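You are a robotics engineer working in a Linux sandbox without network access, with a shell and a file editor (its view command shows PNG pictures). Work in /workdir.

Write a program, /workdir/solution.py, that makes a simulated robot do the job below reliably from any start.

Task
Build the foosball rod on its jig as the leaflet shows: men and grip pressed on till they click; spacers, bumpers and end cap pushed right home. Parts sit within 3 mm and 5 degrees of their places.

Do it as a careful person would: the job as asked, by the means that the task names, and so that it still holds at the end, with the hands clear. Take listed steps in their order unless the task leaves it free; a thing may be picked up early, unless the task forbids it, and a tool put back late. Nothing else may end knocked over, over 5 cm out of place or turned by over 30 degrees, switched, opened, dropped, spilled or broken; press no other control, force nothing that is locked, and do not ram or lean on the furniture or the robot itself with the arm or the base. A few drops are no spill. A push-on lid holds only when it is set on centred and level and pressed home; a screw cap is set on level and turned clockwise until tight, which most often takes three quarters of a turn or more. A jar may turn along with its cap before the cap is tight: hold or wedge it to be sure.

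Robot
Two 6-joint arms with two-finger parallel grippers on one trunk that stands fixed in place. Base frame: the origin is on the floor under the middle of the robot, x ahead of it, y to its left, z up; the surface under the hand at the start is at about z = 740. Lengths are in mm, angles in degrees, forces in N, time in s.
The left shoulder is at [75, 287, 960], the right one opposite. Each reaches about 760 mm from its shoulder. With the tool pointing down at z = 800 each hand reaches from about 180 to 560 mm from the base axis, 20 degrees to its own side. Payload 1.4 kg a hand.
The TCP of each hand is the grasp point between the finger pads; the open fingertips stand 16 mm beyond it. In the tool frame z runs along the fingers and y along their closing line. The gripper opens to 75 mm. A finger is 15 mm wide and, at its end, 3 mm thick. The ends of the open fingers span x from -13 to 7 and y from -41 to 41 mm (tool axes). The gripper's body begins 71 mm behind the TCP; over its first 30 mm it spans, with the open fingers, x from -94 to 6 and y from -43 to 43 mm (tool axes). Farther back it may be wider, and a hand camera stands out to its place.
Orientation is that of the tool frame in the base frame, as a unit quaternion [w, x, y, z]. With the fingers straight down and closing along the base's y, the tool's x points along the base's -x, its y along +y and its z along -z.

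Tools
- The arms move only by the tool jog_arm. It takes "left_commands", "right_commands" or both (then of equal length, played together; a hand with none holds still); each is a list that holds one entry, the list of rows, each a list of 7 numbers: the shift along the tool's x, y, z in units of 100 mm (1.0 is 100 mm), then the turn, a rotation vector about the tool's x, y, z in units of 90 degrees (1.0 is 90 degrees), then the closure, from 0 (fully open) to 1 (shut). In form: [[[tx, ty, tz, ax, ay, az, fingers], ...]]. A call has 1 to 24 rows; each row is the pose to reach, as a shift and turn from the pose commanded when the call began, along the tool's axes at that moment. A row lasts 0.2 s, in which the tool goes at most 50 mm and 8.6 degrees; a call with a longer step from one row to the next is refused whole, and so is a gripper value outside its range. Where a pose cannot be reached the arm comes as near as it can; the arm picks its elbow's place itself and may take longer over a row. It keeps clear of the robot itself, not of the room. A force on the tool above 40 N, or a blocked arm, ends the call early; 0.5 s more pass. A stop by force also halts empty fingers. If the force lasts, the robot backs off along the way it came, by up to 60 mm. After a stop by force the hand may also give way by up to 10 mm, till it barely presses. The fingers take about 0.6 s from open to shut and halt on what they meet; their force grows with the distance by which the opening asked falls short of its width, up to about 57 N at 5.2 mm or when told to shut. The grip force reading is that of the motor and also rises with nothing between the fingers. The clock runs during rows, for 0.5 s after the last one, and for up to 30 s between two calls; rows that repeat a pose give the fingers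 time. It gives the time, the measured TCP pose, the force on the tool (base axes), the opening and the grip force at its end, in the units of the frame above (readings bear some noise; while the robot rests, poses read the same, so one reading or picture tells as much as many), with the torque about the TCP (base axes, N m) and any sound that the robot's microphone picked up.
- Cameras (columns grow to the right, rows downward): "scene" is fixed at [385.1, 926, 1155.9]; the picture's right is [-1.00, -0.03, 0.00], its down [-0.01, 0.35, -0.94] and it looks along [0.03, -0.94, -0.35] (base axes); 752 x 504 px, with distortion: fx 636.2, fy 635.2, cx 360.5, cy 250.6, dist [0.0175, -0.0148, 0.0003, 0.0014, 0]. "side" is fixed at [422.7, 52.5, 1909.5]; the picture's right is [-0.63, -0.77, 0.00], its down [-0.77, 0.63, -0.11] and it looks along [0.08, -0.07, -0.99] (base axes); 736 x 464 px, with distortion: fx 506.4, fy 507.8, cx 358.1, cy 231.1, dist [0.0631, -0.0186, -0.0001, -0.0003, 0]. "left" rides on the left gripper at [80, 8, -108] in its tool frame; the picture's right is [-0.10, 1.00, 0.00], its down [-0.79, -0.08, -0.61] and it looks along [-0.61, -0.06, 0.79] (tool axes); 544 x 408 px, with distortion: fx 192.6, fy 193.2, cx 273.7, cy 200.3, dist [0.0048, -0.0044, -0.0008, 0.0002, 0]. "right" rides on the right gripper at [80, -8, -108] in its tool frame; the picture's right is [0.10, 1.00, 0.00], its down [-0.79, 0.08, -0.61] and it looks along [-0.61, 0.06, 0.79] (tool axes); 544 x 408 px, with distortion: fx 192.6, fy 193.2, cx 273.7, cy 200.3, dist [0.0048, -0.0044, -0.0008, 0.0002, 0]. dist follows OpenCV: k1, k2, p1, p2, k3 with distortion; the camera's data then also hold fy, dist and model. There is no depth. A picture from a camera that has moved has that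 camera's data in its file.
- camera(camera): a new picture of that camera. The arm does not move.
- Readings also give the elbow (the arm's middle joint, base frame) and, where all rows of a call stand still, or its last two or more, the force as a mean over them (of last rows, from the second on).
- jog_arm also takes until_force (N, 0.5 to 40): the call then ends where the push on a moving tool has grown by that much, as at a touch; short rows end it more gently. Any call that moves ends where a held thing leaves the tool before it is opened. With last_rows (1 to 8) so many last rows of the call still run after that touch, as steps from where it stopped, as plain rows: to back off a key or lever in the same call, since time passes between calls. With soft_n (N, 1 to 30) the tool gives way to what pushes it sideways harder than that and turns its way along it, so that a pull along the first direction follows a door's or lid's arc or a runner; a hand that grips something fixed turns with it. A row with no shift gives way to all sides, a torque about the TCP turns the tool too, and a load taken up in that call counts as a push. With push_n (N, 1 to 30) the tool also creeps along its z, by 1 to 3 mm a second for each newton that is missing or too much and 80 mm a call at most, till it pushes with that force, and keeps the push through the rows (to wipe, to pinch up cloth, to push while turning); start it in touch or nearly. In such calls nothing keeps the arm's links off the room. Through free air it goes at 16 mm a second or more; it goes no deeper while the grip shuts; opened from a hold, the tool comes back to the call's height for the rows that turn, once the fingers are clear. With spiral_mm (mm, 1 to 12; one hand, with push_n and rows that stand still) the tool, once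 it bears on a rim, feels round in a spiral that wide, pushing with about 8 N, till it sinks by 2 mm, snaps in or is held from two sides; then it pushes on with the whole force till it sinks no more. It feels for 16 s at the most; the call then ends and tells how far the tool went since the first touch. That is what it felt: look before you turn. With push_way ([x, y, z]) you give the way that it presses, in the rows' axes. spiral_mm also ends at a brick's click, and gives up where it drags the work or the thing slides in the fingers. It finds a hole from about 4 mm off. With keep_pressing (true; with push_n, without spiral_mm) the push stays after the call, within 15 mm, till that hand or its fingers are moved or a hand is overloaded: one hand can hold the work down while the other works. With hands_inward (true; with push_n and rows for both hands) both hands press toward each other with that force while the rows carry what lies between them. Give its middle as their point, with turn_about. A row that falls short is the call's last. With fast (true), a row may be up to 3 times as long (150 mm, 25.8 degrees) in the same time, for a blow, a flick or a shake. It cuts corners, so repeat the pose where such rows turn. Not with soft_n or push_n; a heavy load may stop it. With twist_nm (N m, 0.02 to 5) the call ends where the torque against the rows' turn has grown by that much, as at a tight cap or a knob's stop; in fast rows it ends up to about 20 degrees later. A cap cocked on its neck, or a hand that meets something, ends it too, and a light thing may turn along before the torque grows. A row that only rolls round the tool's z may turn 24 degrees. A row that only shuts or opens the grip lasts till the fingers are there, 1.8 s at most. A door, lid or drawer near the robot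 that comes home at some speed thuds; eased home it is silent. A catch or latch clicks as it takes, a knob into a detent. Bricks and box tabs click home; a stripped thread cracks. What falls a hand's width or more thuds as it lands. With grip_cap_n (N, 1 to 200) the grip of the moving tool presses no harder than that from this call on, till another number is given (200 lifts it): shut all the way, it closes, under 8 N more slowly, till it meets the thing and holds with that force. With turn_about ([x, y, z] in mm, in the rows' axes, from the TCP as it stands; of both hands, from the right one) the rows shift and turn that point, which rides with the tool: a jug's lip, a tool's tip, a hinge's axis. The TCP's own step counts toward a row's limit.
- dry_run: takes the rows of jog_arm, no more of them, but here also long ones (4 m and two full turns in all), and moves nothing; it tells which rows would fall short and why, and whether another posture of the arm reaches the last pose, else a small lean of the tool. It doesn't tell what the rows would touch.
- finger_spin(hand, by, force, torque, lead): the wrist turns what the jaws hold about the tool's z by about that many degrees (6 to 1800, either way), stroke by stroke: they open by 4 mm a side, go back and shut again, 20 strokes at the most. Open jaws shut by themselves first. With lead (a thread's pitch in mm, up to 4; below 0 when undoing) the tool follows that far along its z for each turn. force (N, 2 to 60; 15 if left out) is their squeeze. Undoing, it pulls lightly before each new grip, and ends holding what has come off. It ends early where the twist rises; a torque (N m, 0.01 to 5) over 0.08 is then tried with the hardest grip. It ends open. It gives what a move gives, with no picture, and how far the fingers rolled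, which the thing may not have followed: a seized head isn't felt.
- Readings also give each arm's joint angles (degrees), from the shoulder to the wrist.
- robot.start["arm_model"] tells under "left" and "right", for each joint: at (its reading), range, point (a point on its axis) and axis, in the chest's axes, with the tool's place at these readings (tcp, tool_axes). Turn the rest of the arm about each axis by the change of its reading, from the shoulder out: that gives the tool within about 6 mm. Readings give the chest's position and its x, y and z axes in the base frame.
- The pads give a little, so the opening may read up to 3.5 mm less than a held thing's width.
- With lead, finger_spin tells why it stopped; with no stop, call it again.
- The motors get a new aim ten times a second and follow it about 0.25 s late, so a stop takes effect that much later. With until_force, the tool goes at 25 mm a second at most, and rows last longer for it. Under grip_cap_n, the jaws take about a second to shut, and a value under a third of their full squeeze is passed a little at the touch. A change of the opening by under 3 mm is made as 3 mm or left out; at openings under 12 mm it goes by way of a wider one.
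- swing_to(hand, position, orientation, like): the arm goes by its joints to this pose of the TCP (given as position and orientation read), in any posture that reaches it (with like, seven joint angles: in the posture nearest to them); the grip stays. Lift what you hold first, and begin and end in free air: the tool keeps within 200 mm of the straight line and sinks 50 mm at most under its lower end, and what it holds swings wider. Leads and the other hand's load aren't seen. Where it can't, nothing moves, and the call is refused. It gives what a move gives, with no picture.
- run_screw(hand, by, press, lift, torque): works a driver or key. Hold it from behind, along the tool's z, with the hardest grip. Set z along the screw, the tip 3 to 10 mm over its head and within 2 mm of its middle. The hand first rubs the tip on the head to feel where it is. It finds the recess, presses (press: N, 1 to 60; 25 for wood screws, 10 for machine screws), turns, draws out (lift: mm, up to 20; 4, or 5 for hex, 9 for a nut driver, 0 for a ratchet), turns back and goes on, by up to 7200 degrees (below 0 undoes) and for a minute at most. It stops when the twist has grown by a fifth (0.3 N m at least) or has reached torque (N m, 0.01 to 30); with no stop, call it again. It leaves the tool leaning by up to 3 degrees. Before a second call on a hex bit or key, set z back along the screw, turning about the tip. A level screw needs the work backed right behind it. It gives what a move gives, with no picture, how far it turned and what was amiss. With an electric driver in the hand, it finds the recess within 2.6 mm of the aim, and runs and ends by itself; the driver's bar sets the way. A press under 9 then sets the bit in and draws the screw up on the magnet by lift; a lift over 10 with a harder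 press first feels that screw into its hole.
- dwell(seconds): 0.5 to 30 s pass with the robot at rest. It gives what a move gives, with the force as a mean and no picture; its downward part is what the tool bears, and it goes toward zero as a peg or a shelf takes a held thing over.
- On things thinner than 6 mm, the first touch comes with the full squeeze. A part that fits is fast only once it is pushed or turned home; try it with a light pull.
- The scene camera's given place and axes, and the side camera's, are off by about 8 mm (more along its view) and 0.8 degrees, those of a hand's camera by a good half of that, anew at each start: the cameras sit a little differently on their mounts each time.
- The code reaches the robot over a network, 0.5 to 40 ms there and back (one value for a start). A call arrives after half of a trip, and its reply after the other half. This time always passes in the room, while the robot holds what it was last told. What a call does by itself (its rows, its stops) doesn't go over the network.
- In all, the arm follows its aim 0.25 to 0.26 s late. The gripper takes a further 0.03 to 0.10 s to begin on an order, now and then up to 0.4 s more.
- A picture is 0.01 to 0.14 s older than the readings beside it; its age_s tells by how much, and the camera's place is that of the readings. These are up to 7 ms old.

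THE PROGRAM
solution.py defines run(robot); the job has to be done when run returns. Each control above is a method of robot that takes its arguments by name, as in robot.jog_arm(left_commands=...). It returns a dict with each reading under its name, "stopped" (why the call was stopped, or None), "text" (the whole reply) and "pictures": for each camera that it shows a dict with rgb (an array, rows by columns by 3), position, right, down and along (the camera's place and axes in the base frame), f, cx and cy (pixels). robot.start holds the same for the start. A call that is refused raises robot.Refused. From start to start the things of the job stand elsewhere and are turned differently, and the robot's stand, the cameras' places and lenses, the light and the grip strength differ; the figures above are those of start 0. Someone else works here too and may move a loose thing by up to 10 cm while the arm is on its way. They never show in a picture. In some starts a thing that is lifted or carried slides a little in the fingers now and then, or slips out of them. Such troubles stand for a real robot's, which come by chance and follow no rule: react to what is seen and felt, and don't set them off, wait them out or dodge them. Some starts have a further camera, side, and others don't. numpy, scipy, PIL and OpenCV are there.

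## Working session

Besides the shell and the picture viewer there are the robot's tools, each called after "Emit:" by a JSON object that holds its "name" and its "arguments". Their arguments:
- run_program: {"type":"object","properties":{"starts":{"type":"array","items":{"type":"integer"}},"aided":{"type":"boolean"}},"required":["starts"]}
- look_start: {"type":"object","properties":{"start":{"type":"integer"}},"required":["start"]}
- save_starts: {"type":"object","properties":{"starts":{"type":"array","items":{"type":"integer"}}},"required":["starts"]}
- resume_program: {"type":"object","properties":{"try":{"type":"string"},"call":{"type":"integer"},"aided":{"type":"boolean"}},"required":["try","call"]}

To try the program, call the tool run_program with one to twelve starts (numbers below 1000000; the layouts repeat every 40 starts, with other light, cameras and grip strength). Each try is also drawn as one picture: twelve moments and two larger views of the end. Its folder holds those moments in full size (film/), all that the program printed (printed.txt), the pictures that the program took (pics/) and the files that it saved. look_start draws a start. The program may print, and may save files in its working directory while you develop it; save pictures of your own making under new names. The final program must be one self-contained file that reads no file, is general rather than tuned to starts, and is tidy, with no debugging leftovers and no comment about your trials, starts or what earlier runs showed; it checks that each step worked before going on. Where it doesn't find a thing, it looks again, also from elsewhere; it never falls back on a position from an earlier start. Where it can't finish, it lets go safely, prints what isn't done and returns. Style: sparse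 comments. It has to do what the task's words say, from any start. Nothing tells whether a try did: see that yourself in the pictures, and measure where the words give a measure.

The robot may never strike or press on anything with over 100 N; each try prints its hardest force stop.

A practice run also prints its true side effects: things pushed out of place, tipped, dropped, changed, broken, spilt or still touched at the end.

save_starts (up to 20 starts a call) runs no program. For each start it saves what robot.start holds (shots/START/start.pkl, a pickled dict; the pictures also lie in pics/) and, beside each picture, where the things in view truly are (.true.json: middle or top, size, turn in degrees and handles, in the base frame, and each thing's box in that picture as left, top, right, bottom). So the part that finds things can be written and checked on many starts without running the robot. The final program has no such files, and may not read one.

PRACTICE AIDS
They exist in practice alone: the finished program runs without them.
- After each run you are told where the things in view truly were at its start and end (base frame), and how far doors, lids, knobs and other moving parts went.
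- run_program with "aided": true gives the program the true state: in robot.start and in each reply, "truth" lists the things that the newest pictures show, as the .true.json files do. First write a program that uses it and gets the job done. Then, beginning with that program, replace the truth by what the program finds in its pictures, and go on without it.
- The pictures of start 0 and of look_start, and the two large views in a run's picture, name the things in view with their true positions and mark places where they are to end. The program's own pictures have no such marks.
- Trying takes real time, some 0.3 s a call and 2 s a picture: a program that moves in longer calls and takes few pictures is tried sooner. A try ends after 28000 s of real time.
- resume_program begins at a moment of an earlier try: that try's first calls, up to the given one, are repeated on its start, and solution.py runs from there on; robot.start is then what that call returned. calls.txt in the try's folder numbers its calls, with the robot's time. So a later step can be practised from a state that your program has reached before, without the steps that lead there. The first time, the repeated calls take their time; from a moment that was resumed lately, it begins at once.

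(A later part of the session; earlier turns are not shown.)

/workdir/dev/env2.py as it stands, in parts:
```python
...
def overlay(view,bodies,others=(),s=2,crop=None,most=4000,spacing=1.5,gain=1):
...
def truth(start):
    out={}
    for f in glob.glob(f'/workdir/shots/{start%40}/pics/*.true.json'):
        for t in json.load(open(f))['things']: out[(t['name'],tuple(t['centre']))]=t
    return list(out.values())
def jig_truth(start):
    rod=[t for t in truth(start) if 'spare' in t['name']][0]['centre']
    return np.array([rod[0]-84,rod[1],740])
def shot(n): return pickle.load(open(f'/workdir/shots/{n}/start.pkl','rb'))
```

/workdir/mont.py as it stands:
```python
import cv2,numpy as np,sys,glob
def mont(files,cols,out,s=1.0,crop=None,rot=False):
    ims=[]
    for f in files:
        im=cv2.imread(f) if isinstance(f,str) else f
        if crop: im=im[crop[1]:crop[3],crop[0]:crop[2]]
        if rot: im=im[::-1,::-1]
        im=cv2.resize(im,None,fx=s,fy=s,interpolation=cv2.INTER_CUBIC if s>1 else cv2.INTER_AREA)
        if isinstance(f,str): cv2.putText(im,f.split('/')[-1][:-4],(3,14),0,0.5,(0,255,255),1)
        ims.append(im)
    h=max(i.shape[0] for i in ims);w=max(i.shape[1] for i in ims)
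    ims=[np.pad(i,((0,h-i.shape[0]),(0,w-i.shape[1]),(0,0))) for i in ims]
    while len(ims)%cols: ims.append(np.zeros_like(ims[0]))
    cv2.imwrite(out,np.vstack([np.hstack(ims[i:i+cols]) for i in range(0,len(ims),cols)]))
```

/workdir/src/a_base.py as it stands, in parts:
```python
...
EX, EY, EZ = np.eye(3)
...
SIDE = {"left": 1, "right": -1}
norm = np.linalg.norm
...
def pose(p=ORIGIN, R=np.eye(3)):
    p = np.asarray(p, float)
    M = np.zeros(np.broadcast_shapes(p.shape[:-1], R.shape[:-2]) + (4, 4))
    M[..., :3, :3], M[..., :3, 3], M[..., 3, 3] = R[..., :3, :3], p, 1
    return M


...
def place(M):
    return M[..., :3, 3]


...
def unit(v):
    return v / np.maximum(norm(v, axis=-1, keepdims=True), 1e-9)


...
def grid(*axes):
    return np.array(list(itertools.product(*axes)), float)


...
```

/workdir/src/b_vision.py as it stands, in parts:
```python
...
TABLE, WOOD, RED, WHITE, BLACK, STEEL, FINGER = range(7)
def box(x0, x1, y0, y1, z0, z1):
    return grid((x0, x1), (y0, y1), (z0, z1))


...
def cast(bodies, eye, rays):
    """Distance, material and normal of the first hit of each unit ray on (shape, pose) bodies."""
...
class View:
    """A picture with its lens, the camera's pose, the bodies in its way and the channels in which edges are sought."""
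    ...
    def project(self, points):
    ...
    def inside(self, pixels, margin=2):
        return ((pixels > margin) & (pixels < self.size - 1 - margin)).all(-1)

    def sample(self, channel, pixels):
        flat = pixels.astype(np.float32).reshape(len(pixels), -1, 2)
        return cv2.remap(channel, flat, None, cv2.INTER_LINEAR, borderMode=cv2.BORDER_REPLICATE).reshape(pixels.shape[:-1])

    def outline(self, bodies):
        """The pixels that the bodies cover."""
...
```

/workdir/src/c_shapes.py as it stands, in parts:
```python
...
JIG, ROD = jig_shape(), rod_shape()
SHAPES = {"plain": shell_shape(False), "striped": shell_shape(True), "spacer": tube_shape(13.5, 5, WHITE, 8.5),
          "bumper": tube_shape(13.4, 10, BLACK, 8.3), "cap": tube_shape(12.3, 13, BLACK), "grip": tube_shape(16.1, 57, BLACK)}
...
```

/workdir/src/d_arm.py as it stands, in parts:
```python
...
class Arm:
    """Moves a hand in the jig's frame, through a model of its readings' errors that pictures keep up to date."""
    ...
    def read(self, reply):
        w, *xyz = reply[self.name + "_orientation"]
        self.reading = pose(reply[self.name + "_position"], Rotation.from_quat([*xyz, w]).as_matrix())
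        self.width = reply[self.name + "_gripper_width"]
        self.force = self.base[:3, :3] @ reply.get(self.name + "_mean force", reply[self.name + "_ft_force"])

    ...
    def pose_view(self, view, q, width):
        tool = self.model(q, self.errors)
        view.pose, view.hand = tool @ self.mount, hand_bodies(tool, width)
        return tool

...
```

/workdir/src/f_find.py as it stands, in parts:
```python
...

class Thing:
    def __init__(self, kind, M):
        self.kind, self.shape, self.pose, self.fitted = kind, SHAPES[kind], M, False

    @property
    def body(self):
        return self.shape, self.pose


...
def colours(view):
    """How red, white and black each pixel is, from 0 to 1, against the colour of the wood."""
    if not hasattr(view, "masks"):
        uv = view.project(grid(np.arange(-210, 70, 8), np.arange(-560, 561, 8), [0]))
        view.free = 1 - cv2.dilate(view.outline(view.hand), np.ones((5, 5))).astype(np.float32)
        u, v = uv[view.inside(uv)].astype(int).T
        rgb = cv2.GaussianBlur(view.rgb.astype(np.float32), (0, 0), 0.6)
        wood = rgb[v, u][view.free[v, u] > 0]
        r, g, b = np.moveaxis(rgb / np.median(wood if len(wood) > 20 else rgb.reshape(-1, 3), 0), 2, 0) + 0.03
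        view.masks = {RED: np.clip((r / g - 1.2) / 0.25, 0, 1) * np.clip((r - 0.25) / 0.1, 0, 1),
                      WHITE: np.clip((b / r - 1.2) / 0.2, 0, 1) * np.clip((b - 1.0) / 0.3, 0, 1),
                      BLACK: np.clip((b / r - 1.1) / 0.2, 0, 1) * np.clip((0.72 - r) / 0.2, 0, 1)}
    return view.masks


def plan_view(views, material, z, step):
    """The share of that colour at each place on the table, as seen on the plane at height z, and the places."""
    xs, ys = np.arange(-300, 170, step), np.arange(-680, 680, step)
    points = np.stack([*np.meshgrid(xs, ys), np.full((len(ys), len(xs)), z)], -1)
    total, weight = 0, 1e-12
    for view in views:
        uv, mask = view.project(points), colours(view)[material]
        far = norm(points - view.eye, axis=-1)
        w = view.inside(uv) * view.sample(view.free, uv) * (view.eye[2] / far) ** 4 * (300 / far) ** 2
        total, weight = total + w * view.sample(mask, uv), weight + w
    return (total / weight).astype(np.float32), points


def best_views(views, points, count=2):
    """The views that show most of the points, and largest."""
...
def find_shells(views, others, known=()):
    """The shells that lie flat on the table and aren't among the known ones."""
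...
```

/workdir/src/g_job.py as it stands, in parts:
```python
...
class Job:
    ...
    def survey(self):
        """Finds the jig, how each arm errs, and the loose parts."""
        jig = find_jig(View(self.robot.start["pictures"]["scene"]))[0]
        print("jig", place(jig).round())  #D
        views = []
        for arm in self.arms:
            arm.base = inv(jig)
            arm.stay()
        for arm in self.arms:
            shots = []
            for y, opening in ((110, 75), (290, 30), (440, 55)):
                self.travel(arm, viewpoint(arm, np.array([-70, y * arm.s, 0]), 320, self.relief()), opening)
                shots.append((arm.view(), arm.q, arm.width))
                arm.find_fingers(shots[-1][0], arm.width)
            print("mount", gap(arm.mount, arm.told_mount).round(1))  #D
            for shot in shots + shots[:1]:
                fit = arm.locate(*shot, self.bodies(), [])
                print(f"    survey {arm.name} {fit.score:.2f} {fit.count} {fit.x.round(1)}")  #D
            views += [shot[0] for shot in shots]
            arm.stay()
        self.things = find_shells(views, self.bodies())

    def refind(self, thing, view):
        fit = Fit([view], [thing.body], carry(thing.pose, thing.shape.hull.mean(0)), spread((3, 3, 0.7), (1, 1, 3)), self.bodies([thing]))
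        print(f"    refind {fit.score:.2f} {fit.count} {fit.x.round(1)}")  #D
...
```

View /workdir/runs/008_start24/film.png

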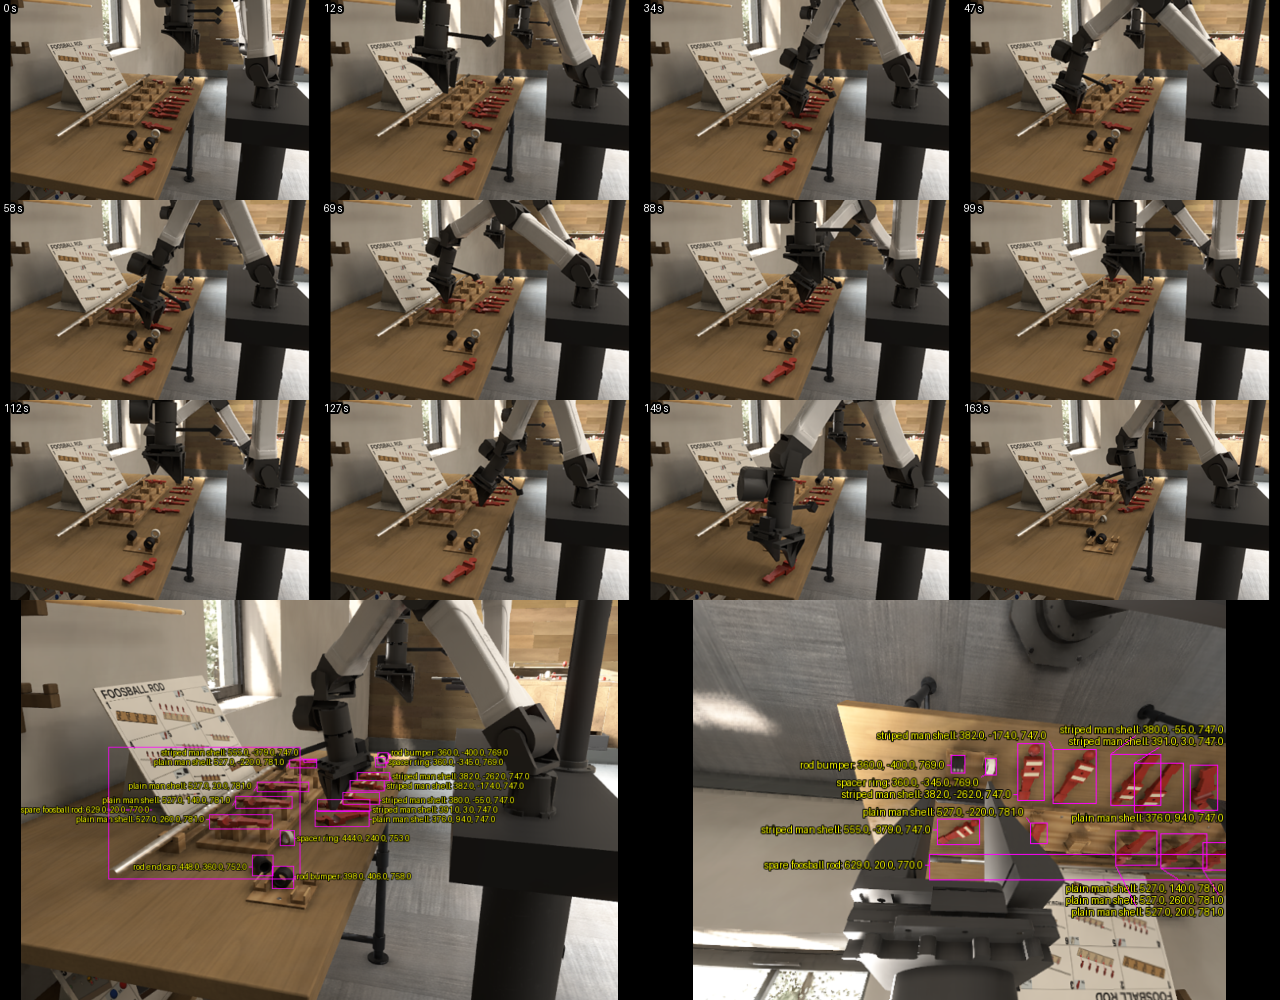

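```bash
cd /workdir/src && cat >> f_find.py <<'EOF'


def along(centre, axis):
    """The pose of a tube with that middle and axis, its y level."""
    y = unit(np.cross(EZ + [1e-6, 0, 0], axis))
    return pose(centre, np.stack([np.cross(y, axis), y, axis], -1))


def evidence(view, material, others):
    """For each pixel, 1 where it has that colour, -1 where it hasn't and 0 where that tells nothing."""
    mask = colours(view)[material]
    table = np.zeros(mask.shape, np.uint8)
    rim = np.r_[grid(np.linspace(-246, 150, 30), (-595, 595), [0]), grid((-246, 150), np.linspace(-595, 595, 60), [0])]
    cv2.fillConvexPoly(table, cv2.convexHull(view.project(rim).astype(np.int32)), 1)
    alike = [(shape, M) for shape, M in others if material in shape.material or shape is ROD
             or (material == WHITE and shape is SHAPES["striped"])]
    return (2 * mask - 1) * view.free * table * (1 - cv2.dilate(view.outline(alike), np.ones((2, 2))))


def match_tube(shape, views, signs, others, centre, axis=None, scatter=6):
    """The pose near centre at which the tube's outline covers most of its colour and least else, and that score."""
    rng, size, samples = np.random.default_rng(0), np.hypot(shape.radius, shape.half), []
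    for view, sign in zip(views, signs):
        far = norm(view.eye - centre)
        across = unit(np.cross(view.eye - centre, [EX, np.cross(view.eye - centre, EX)]))
        disc = rng.permutation(grid(*[np.linspace(-1, 1, 34)] * 2))
        points = centre + disc[norm(disc, axis=1) < 1] @ across * (size + 2 * scatter)
        uv, rays = view.project(points), unit(points - view.eye)
        value = view.sample(sign, uv) * view.inside(uv) * (cast(others, view.eye, rays)[0] > far - 4)
        samples.append((view.eye, rays[value != 0].astype(np.float32), value[value != 0] * ((size + 2 * scatter) * 2 / 33) ** 2))

    def score(trials):
        c, a = trials[:, :3].astype(np.float32), unit(trials[:, 3:]).astype(np.float32)
        lowest = c[:, 2] - shape.half * np.abs(a[:, 2]) - shape.radius * np.hypot(a[:, 0], a[:, 1])
        total = -10 * np.minimum(lowest, 0) ** 2
        for eye, rays, value in samples:
            w = eye.astype(np.float32) - c
            s, slope = (w * a).sum(1, keepdims=True), a @ rays.T + 1e-7
            A, B, C = 1.00001 - slope ** 2, w @ rays.T - s * slope, (w * w).sum(1, keepdims=True) - s * s
            t0, t1 = (-shape.half - s) / slope, (shape.half - s) / slope
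            nearest, first, last = (np.sqrt(np.abs((A * t + 2 * B) * t + C))
                                    for t in (np.clip(-B / A, np.minimum(t0, t1), np.maximum(t0, t1)), t0, t1))
            cover = np.clip(np.minimum(shape.radius - nearest, np.maximum(first, last) - shape.bore + 9 * (not shape.bore)) * 0.7 + 0.5, 0, 1)
            total = total + cover @ value / len(samples)
        return total / (np.pi * shape.radius * (shape.radius / 2 + shape.half))

    axes = rng.standard_normal((400, 3)) * ([1, 1, 0.2] if shape.half > 20 else 1)
    axes = unit(axes if axis is None else axis + axes * 0.2)
    trials = np.c_[centre + rng.standard_normal((400, 3)) * scatter * 0.6, axes]
    for k in range(7):
        best = trials[np.argsort(-score(trials))[:max(8, 30 - 5 * k)]]
        noise = rng.standard_normal((160, 6)) * np.r_[[scatter * 0.5] * 3, [3 / size] * 3] * 0.68 ** k
        trials = np.r_[best, best[rng.integers(len(best), size=160)] + noise]
        trials[:, 3:] = unit(trials[:, 3:])
    return along(best[0, :3], best[0, 3:]), float(score(best[:1])[0])


def find_tubes(kinds, views, others):
    """Rings, cap and grip of the wanted kinds, wherever their colour isn't accounted for by the other bodies."""
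    found = []
    points = grid(np.arange(-240, 140, 4), np.arange(-580, 581, 4), (12, 26))
    for group in (["grip"], ["spacer"], ["bumper", "cap"]):
        wanted = [kind for kind in kinds if kind in group]
        while wanted:
            bodies, material = [*others, *(t.body for t in found)], SHAPES[wanted[0]].material[0]
            signs = {view: evidence(view, material, bodies) for view in views}
            votes, weight, size = 0, 2e-4, 26 if group == ["grip"] else 9
            for view, sign in signs.items():
                uv, far = view.project(points), norm(points - view.eye, axis=1)
                w = view.inside(uv) * view.sample(view.free, uv.reshape(-1, 194, 2)[None][0]).ravel() * (view.eye[2] / far) ** 2 * (200 / far) ** 2
                blurred = cv2.GaussianBlur(np.maximum(sign, 0), (0, 0), size * view.f[0] / view.eye[2] * 0.6)
                votes, weight = votes + w * view.sample(blurred, uv.reshape(-1, 194, 2)).ravel(), weight + w + 0.01
            if (votes / weight).max() < 0.1:
                break
            centre = points[(votes / weight).argmax()]
            best = best_views(views, centre + box(-20, 20, -20, 20, -10, 10), 3)
            options = [(*match_tube(SHAPES[kind], best, [signs[v] for v in best], bodies, centre, scatter=size * 0.7), kind)
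                       for kind in sorted(set(wanted))]
            print("   tube", centre, [(k, place(M).round(), M[:3, 2].round(1), round(s, 2)) for M, s, k in options])  #D
            M, score, kind = max(options, key=lambda o: o[1] * SHAPES[o[2]].radius * (SHAPES[o[2]].radius / 2 + SHAPES[o[2]].half))
            if score < 0.25:
                break
            found.append(Thing(kind, M))
            wanted.remove(kind)
    return found
EOF
python3 - <<'EOF'
s=open('/workdir/src/b_vision.py').read()
s=s.replace('''        flat = pixels.astype(np.float32).reshape(len(pixels), -1, 2)
        return cv2.remap(channel, flat, None, cv2.INTER_LINEAR, borderMode=cv2.BORDER_REPLICATE).reshape(pixels.shape[:-1])
''','''        count = pixels.size // 2
        rows = np.resize(pixels.astype(np.float32), (count // 1024 + 1, 1024, 2))
        values = cv2.remap(channel, rows, None, cv2.INTER_LINEAR, borderMode=cv2.BORDER_REPLICATE)
        return values.ravel()[:count].reshape(pixels.shape[:-1])
''')
open('/workdir/src/b_vision.py','w').write(s)
s=open('/workdir/src/f_find.py').read()
s=s.replace("view.sample(view.free, uv.reshape(-1, 194, 2)[None][0]).ravel()","view.sample(view.free, uv)").replace("view.sample(blurred, uv.reshape(-1, 194, 2)).ravel()","view.sample(blurred, uv)")
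open('/workdir/src/f_find.py','w').write(s)
s=open('/workdir/src/g_job.py').read()
s=s.replace('''        self.things = find_shells(views, self.bodies())
''','''        self.things = find_shells(views, self.bodies())
        self.things += find_tubes(["grip", "cap"] + ["spacer", "bumper"] * 2, views, self.bodies())
        return views
''').replace("np.array([-70, y * arm.s, 0])","np.array([-105, y * arm.s, 0])")
open('/workdir/src/g_job.py','w').write(s)
EOF
cat >> ../dev/env2.py <<'EOF'
def load_log(run):
    out=[]
    with open(glob.glob(f'/workdir/runs/{run}*/log.pkl')[0],'rb') as f:
        while True:
            try: out.append(pickle.load(f))
            except EOFError: return out
class Replay:
    """Feeds recorded replies; motion calls skip to the last motion before the next picture."""
    class Refused(Exception): pass
    def __init__(self,log,at=0): self.log,self.n,self.start=log,at,log[0][2]
    def camera(self,camera):
        self.n+=1
        while self.log[self.n][0]!='camera': self.n+=1
        return self.log[self.n][2]
    def jog_arm(self,**k):
        if self.log[self.n+1][0]!='camera': self.n+=1
        m=self.n
        while self.log[m][0]=='camera': m-=1
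        return self.log[m][2]
def checkpoint(*a): pass
def tube_errors(things,n):
    out=[]
    for t in things:
        if t.kind in ('spacer','bumper','cap'):
            u=min((u for u in truth(n) if t.kind in u['name']),key=lambda u:norm(u['centre']-jig_truth(n)-place(t.pose)))
            out.append(f"{t.kind[0]}{(place(t.pose)+jig_truth(n)-u['centre']).round()} {np.degrees(np.arccos(abs(t.pose[2,2]))):.0f}/{min(u['tilt'],180-u['tilt'])}")
    return ' '.join(out)
EOF
cd ../dev; cat > u7.py <<'EOF'
exec(open('/workdir/dev/env2.py').read())
import io,contextlib
for run_,n in (('008_start24',24),('008_start13',13)):
    job=Job(Replay(load_log(run_))); t=time.time(); b=io.StringIO()
    with contextlib.redirect_stdout(b): views=job.survey()
    print('\n'.join(l for l in b.getvalue().split('\n') if 'tube' in l)); print(time.time()-t,len(job.things),tube_errors(job.things,n))
mont([overlay(v,[t.body for t in job.things],job.bodies()[:2],s=1.4,crop=(0,0,544,280)) for v in views],2,'/workdir/v/a.png')
EOF
python3 u7.py
```

```text
   tube [-120. -372.   26.] [('grip', array([-121., -393.,   32.]), array([ 0. , -1. , -0.1]), 0.7)]
   tube [-180. -364.   26.] [('spacer', array([-185., -365.,   31.]), array([-0.,  1., -0.]), 0.83)]
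   tube [-180.  364.   26.] [('spacer', array([-185.,  365.,   30.]), array([-0., -1., -0.]), 0.7)]
   tube [-188. -420.   26.] [('bumper', array([-185., -420.,   29.]), array([ 0.2,  1. , -0. ]), 0.32), ('cap', array([-185., -422.,   25.]), array([ 0.2, -0.2, -1. ]), 0.29)]
   tube [-120.  396.   26.] [('bumper', array([-121.,  394.,   28.]), array([-0.9,  0. , -0.4]), 0.54), ('cap', array([-120.,  395.,   26.]), array([ 0.3,  0. , -0.9]), 0.46)]
   tube [-188.  432.   26.] [('cap', array([-186.,  429.,   33.]), array([-0.1,  0. ,  1. ]), 0.38)]
8.664315462112427 16 s[-0.  0.  2.] 89/90 s[0. 0. 1.] 90/90 b[ 0. -0. -0.] 88/90 b[ 64. -34.  -1.] 68/89 c[-65.  34.   5.] 8/90
   tube [-124. -376.   26.] [('grip', array([-121., -398.,   30.]), array([ 0.1, -1. , -0.2]), 0.35)]
   tube [-188. -364.   26.] [('spacer', array([-185., -365.,   32.]), array([ 0.,  1., -0.]), 0.74)]
   tube [-188.  364.   26.] [('spacer', array([-185.,  364.,   30.]), array([-0.,  1., -0.]), 0.78)]
   tube [-188.  420.   26.] [('bumper', array([-186.,  420.,   29.]), array([-0., -1.,  0.]), 0.49), ('cap', array([-185.,  421.,   31.]), array([-0.2,  0. ,  1. ]), 0.45)]
   tube [-120.  396.   26.] [('bumper', array([-120.,  394.,   27.]), array([-0.9,  0. , -0.4]), 0.71), ('cap', array([-120.,  395.,   25.]), array([ 0.4,  0.1, -0.9]), 0.65)]
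   tube [-188. -420.   26.] [('cap', array([-185., -420.,   28.]), array([ 0.1, -0.2, -1. ]), 0.28)]
7.974152326583862 15 s[ 0. -0.  3.] 88/90 s[ 0. -1.  1.] 88/90 b[-1.  0.  0.] 89/90 b[ 65. -26.  -2.] 68/90 c[ -64. -815.    0.] 11/90
```

View /workdir/v/a.png

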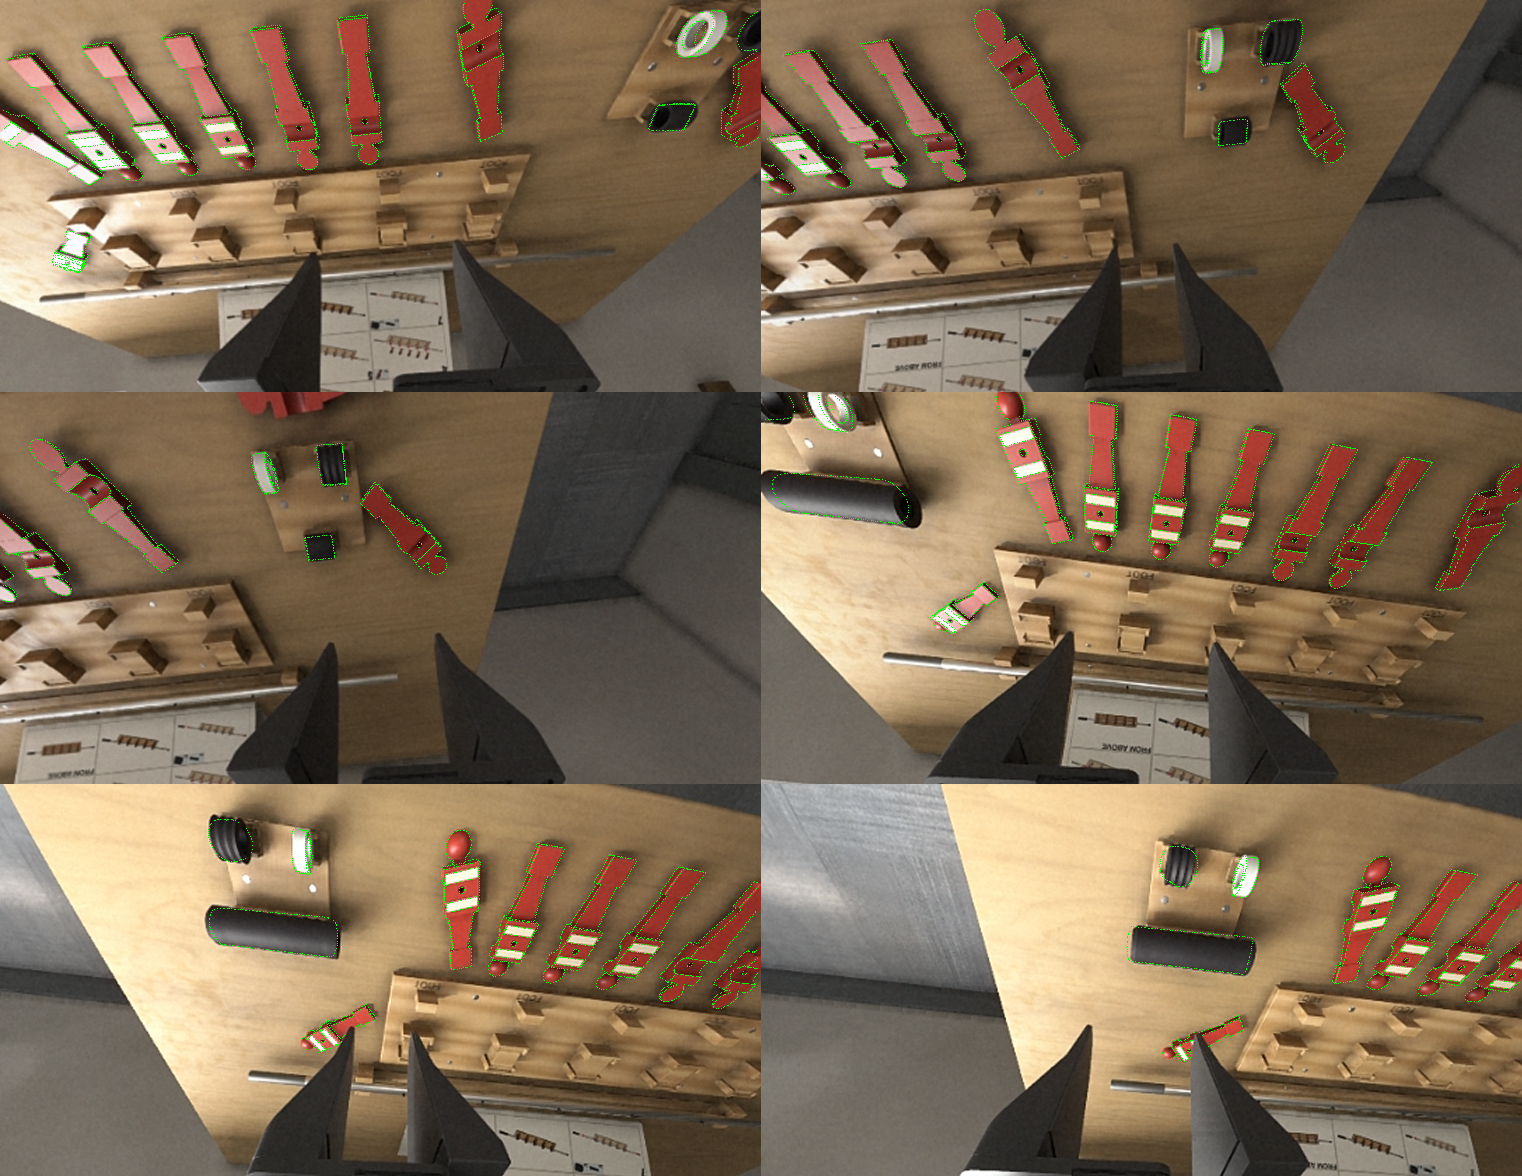

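```bash
cd /workdir/src && python3 - <<'EOF'
s=open('f_find.py').read()
i=s.index("        r, g, b = np.moveaxis(rgb / np.median"); j=s.index("    return view.masks")
s=s[:i]+'''        wood = np.median(wood if len(wood) > 20 else rgb.reshape(-1, 3), 0)
        r, g, b = np.moveaxis(rgb / wood, 2, 0) + 0.02
        woody = ((np.abs(b / r - 1) < 0.22) & (np.abs(g / r - 1) < 0.1) & (r > 0.5)).astype(np.float32)
        level = (cv2.blur(r * woody, (61, 61)) + 0.02) / (cv2.blur(woody, (61, 61)) + 0.02)
        tan = (rgb[..., 0] - rgb[..., 2]) / max(wood[0] - wood[2], 15) / level
        view.masks = {RED: np.clip((r / g - 1.15) / 0.2, 0, 1) * np.clip((r - 0.25) / 0.1, 0, 1),
                      WHITE: np.clip((b / r - 1.15) / 0.2, 0, 1) * np.clip((b / level - 1.1) / 0.3, 0, 1),
                      BLACK: np.clip((0.42 - tan) / 0.2, 0, 1) * np.clip((0.85 - r / level) / 0.2, 0, 1)}
'''+s[j:]
open('f_find.py','w').write(s)
EOF
cd ../dev; cat >> u7.py <<'EOF'
def masks(v): return (np.dstack([colours(v)[m] for m in (BLACK,WHITE,RED)])*255).astype(np.uint8)
mont([x for v in (views[1],views[3],views[4]) for x in (v.rgb[:250,:,::-1].copy(),masks(v)[:250])],2,'/workdir/v/a.png',1.3)
EOF
python3 u7.py
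```

```text
   tube [-120. -372.   26.] [('grip', array([-119., -394.,   27.]), array([0., 1., 0.]), 0.76)]
   tube [-180. -364.   26.] [('spacer', array([-185., -365.,   31.]), array([ 0., -1.,  0.]), 0.86)]
   tube [-192.  364.   26.] [('spacer', array([-186.,  365.,   31.]), array([0.1, 1. , 0. ]), 0.66)]
   tube [-188. -420.   26.] [('bumper', array([-186., -420.,   29.]), array([-0. ,  1. ,  0.1]), 0.42), ('cap', array([-185., -421.,   25.]), array([1., 0., 0.]), 0.36)]
   tube [-180.  428.   26.] [('bumper', array([-185.,  429.,   27.]), array([-0.,  1., -0.]), 0.57), ('cap', array([-185.,  429.,   30.]), array([ 0.1, -0. , -1. ]), 0.52)]
   tube [-120.  396.   26.] [('cap', array([-119.,  395.,   25.]), array([ 0.3,  0. , -1. ]), 0.68)]
9.135982513427734 16 s[-0.  0.  2.] 89/90 s[-1. -0.  2.] 89/90 b[-1.  0. -0.] 87/90 b[ 0.  1. -2.] 89/89 c[ 2. -0. -3.] 18/90
   tube [-116. -364.   12.] [('grip', array([-120., -396.,   27.]), array([-0. ,  1. ,  0.1]), 0.48)]
   tube [-120. -556.   26.] [('spacer', array([-121., -551.,   28.]), array([-0.5, -0.5, -0.7]), 0.68)]
   tube [-184. -364.   26.] [('spacer', array([-185., -365.,   31.]), array([ 0., -1.,  0.]), 0.78)]
   tube [-184.  420.   26.] [('bumper', array([-185.,  421.,   29.]), array([-0., -1., -0.]), 0.54), ('cap', array([-185.,  421.,   31.]), array([ 0.2, -0. , -1. ]), 0.47)]
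   tube [-120.  396.   26.] [('bumper', array([-121.,  395.,   27.]), array([ 0.9, -0.1,  0.5]), 0.78), ('cap', array([-120.,  395.,   24.]), array([ 0.4,  0.1, -0.9]), 0.74)]
   tube [-192. -420.   26.] [('bumper', array([-186., -419.,   28.]), array([0., 1., 0.]), 0.51)]
8.423929691314697 15 s[  64. -186.   -1.] 45/90 s[ 0. -0.  2.] 89/90 b[-0.  1. -0.] 90/90 c[ 1.  0. -4.] 22/90 b[-1.  1. -1.] 89/90
```

View /workdir/v/a.png

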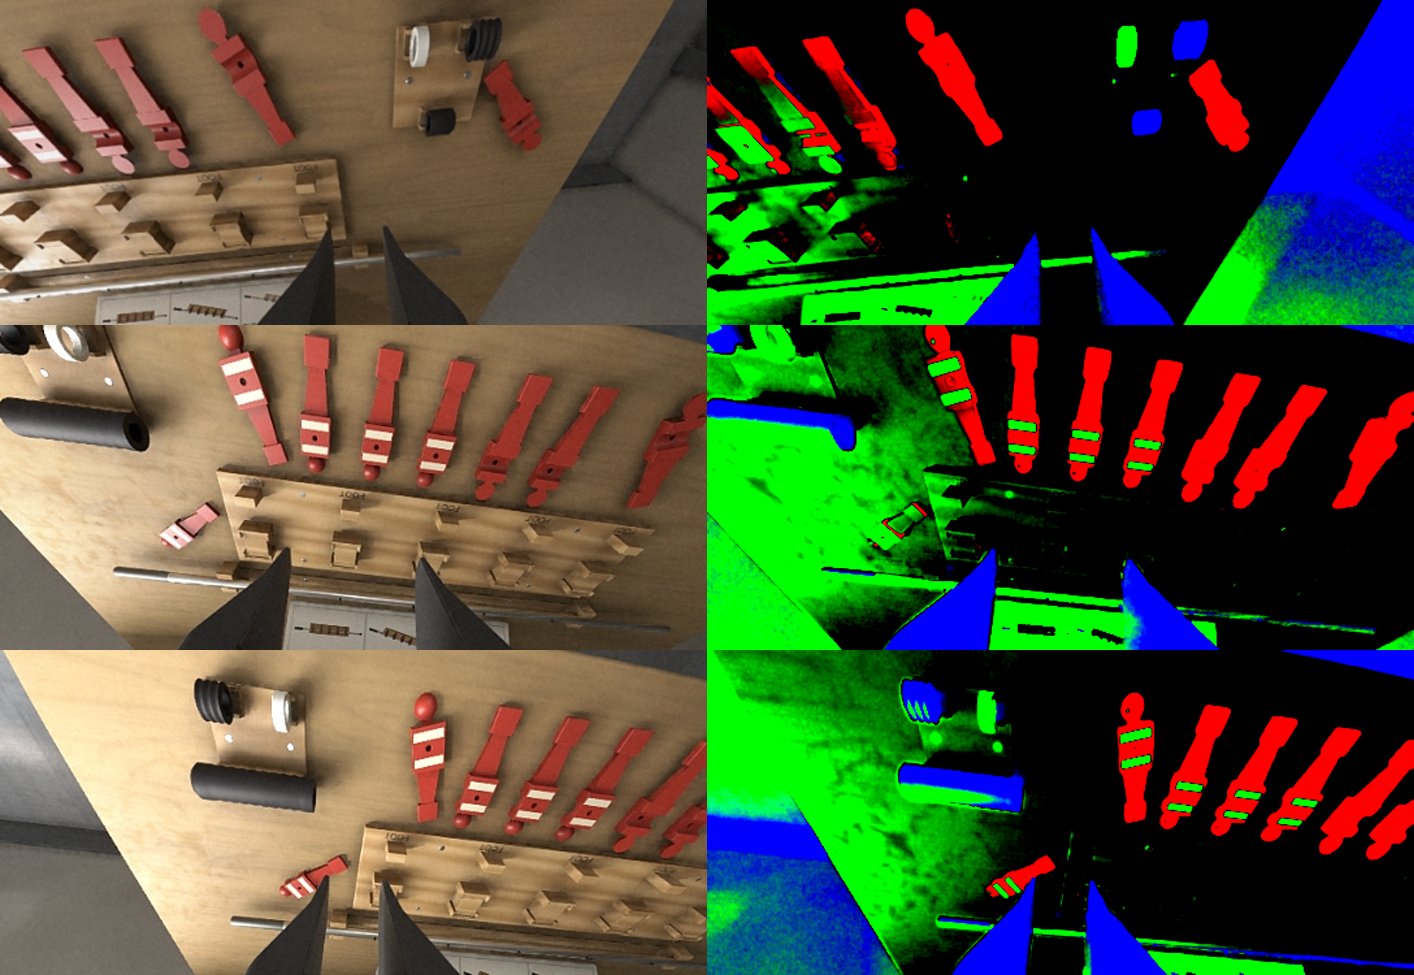

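```bash
cd /workdir/src && python3 - <<'EOF'
s=open('f_find.py').read()
i=s.index("        r, g, b = np.moveaxis(rgb / wood, 2, 0)"); j=s.index("    return view.masks")
s=s[:i]+'''        r, g, b = np.moveaxis(rgb / wood * WOOD_COLOUR, 2, 0)
        # Differences between the channels aren't changed by sheen.
        tan, red, light = (r - b) / 0.45, (r - 1.8 * g + 0.8 * b) / (r - 0.5 * g + 0.1), (r + g + b) / WOOD_COLOUR.sum()
        woody = ((tan > 0.5) & (red < 0.15)).astype(np.float32)
        tan, light = (c * (cv2.blur(woody, (61, 61)) + 0.02) / (cv2.blur(c * woody, (61, 61)) + 0.02) for c in (tan, light))
        view.masks = {RED: np.clip((red - 0.08) / 0.14, 0, 1),
                      WHITE: np.clip((0.6 - tan / np.maximum(light, 1)) / 0.25, 0, 1) * np.clip((light - 0.8) / 0.2, 0, 1),
                      BLACK: np.clip((0.46 - tan) / 0.24, 0, 1) * np.clip((0.95 - light) / 0.2, 0, 1)}
'''+s[j:]
s=s.replace("class Thing:","WOOD_COLOUR = np.array([1, 0.8, 0.55], np.float32)\n\n\nclass Thing:")
open('f_find.py','w').write(s)
EOF
cd ../dev; cat > u8.py <<'EOF'
exec(open('/workdir/dev/env2.py').read())
class R: pass
ims=[];rat=[]
def masks(v): return (np.dstack([colours(v)[m] for m in (BLACK,WHITE,RED)])*255).astype(np.uint8)
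for n in range(40):
    r=R(); r.start=shot(n)
    for h in SIDE:
        a=Arm(r,h); a.base=pose(-jig_truth(n)); v=View(r.start['pictures'][h]); a.pose_view(v,a.q,a.width); colours(v)
        uv=v.project(grid(np.arange(-210,70,8),np.arange(-560,561,8),[0])); u,w=uv[v.inside(uv)].astype(int).T
        wood=np.median(v.rgb[w,u][v.free[w,u]>0],0); fin=v.rgb[cv2.erode(v.outline(v.hand[:2]),np.ones((15,15)))>0].mean(0)
        rat.append(np.r_[wood,wood/fin/(wood/fin)[0],fin.mean()/wood.mean()])
        if h=='right' and n%4==0: ims+=[v.rgb[40:240,:,::-1].copy(),masks(v)[40:240]]
print(np.percentile(rat,[0,10,50,90,100],axis=0))
mont(ims,4,'/workdir/v/b.png',.72)
EOF
python3 u8.py; python3 u7.py
```

```text
[[ 75.    57.    34.     1.     0.75   0.51   0.31]
 [ 87.9   65.8   42.9    1.     0.78   0.56   0.42]
 [117.    89.5   60.     1.     0.81   0.6    0.53]
 [142.2  109.1   75.     1.     0.84   0.65   0.69]
 [171.   135.   101.5    1.     0.87   0.76   1.28]]
   tube [-120. -368.   26.] [('grip', array([-119., -395.,   27.]), array([ 0. , -1. , -0.1]), 0.73)]
   tube [-180. -364.   26.] [('spacer', array([-185., -365.,   30.]), array([-0.,  1., -0.]), 0.82)]
   tube [-180.  364.   26.] [('spacer', array([-185.,  365.,   30.]), array([-0., -1.,  0.]), 0.61)]
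   tube [-188. -420.   26.] [('bumper', array([-185., -420.,   29.]), array([0., 1., 0.]), 0.39), ('cap', array([-185., -421.,   26.]), array([-0., -0.,  1.]), 0.33)]
   tube [-180.  428.   26.] [('bumper', array([-185.,  429.,   28.]), array([-0.,  1., -0.]), 0.59), ('cap', array([-185.,  429.,   30.]), array([-0.1,  0. ,  1. ]), 0.53)]
   tube [-120.  396.   26.] [('cap', array([-120.,  394.,   26.]), array([ 0.3,  0.1, -0.9]), 0.7)]
8.301379203796387 16 s[-0.  0.  1.] 89/90 s[-0. -0.  1.] 88/90 b[-0.  0.  0.] 88/90 b[ 0.  1. -1.] 89/89 c[ 1. -1. -2.] 20/90
   tube [-120. -376.   26.] [('grip', array([-120., -396.,   27.]), array([ 0.1, -1. , -0.1]), 0.85)]
   tube [-188.  364.   26.] [('spacer', array([-185.,  364.,   30.]), array([-0.1, -1. ,  0.1]), 0.76)]
   tube [-188. -364.   26.] [('spacer', array([-185., -365.,   32.]), array([-0. ,  1. , -0.1]), 0.55)]
   tube [-188. -420.   26.] [('bumper', array([-186., -419.,   28.]), array([-0. ,  1. ,  0.1]), 0.62), ('cap', array([-186., -419.,   27.]), array([-0. ,  0.1, -1. ]), 0.54)]
   tube [-184.  420.   26.] [('bumper', array([-185.,  420.,   29.]), array([ 0.1,  1. , -0. ]), 0.56), ('cap', array([-185.,  421.,   30.]), array([ 0.2, -0. , -1. ]), 0.48)]
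   tube [-120.  396.   26.] [('cap', array([-120.,  395.,   25.]), array([-0., -1.,  0.]), 0.75)]
7.714688777923584 15 s[-0. -1.  1.] 87/90 s[ 0. -0.  3.] 87/90 b[-1.  1. -1.] 86/90 b[-0.  0. -0.] 88/90 c[ 1.  0. -3.] 90/90
```

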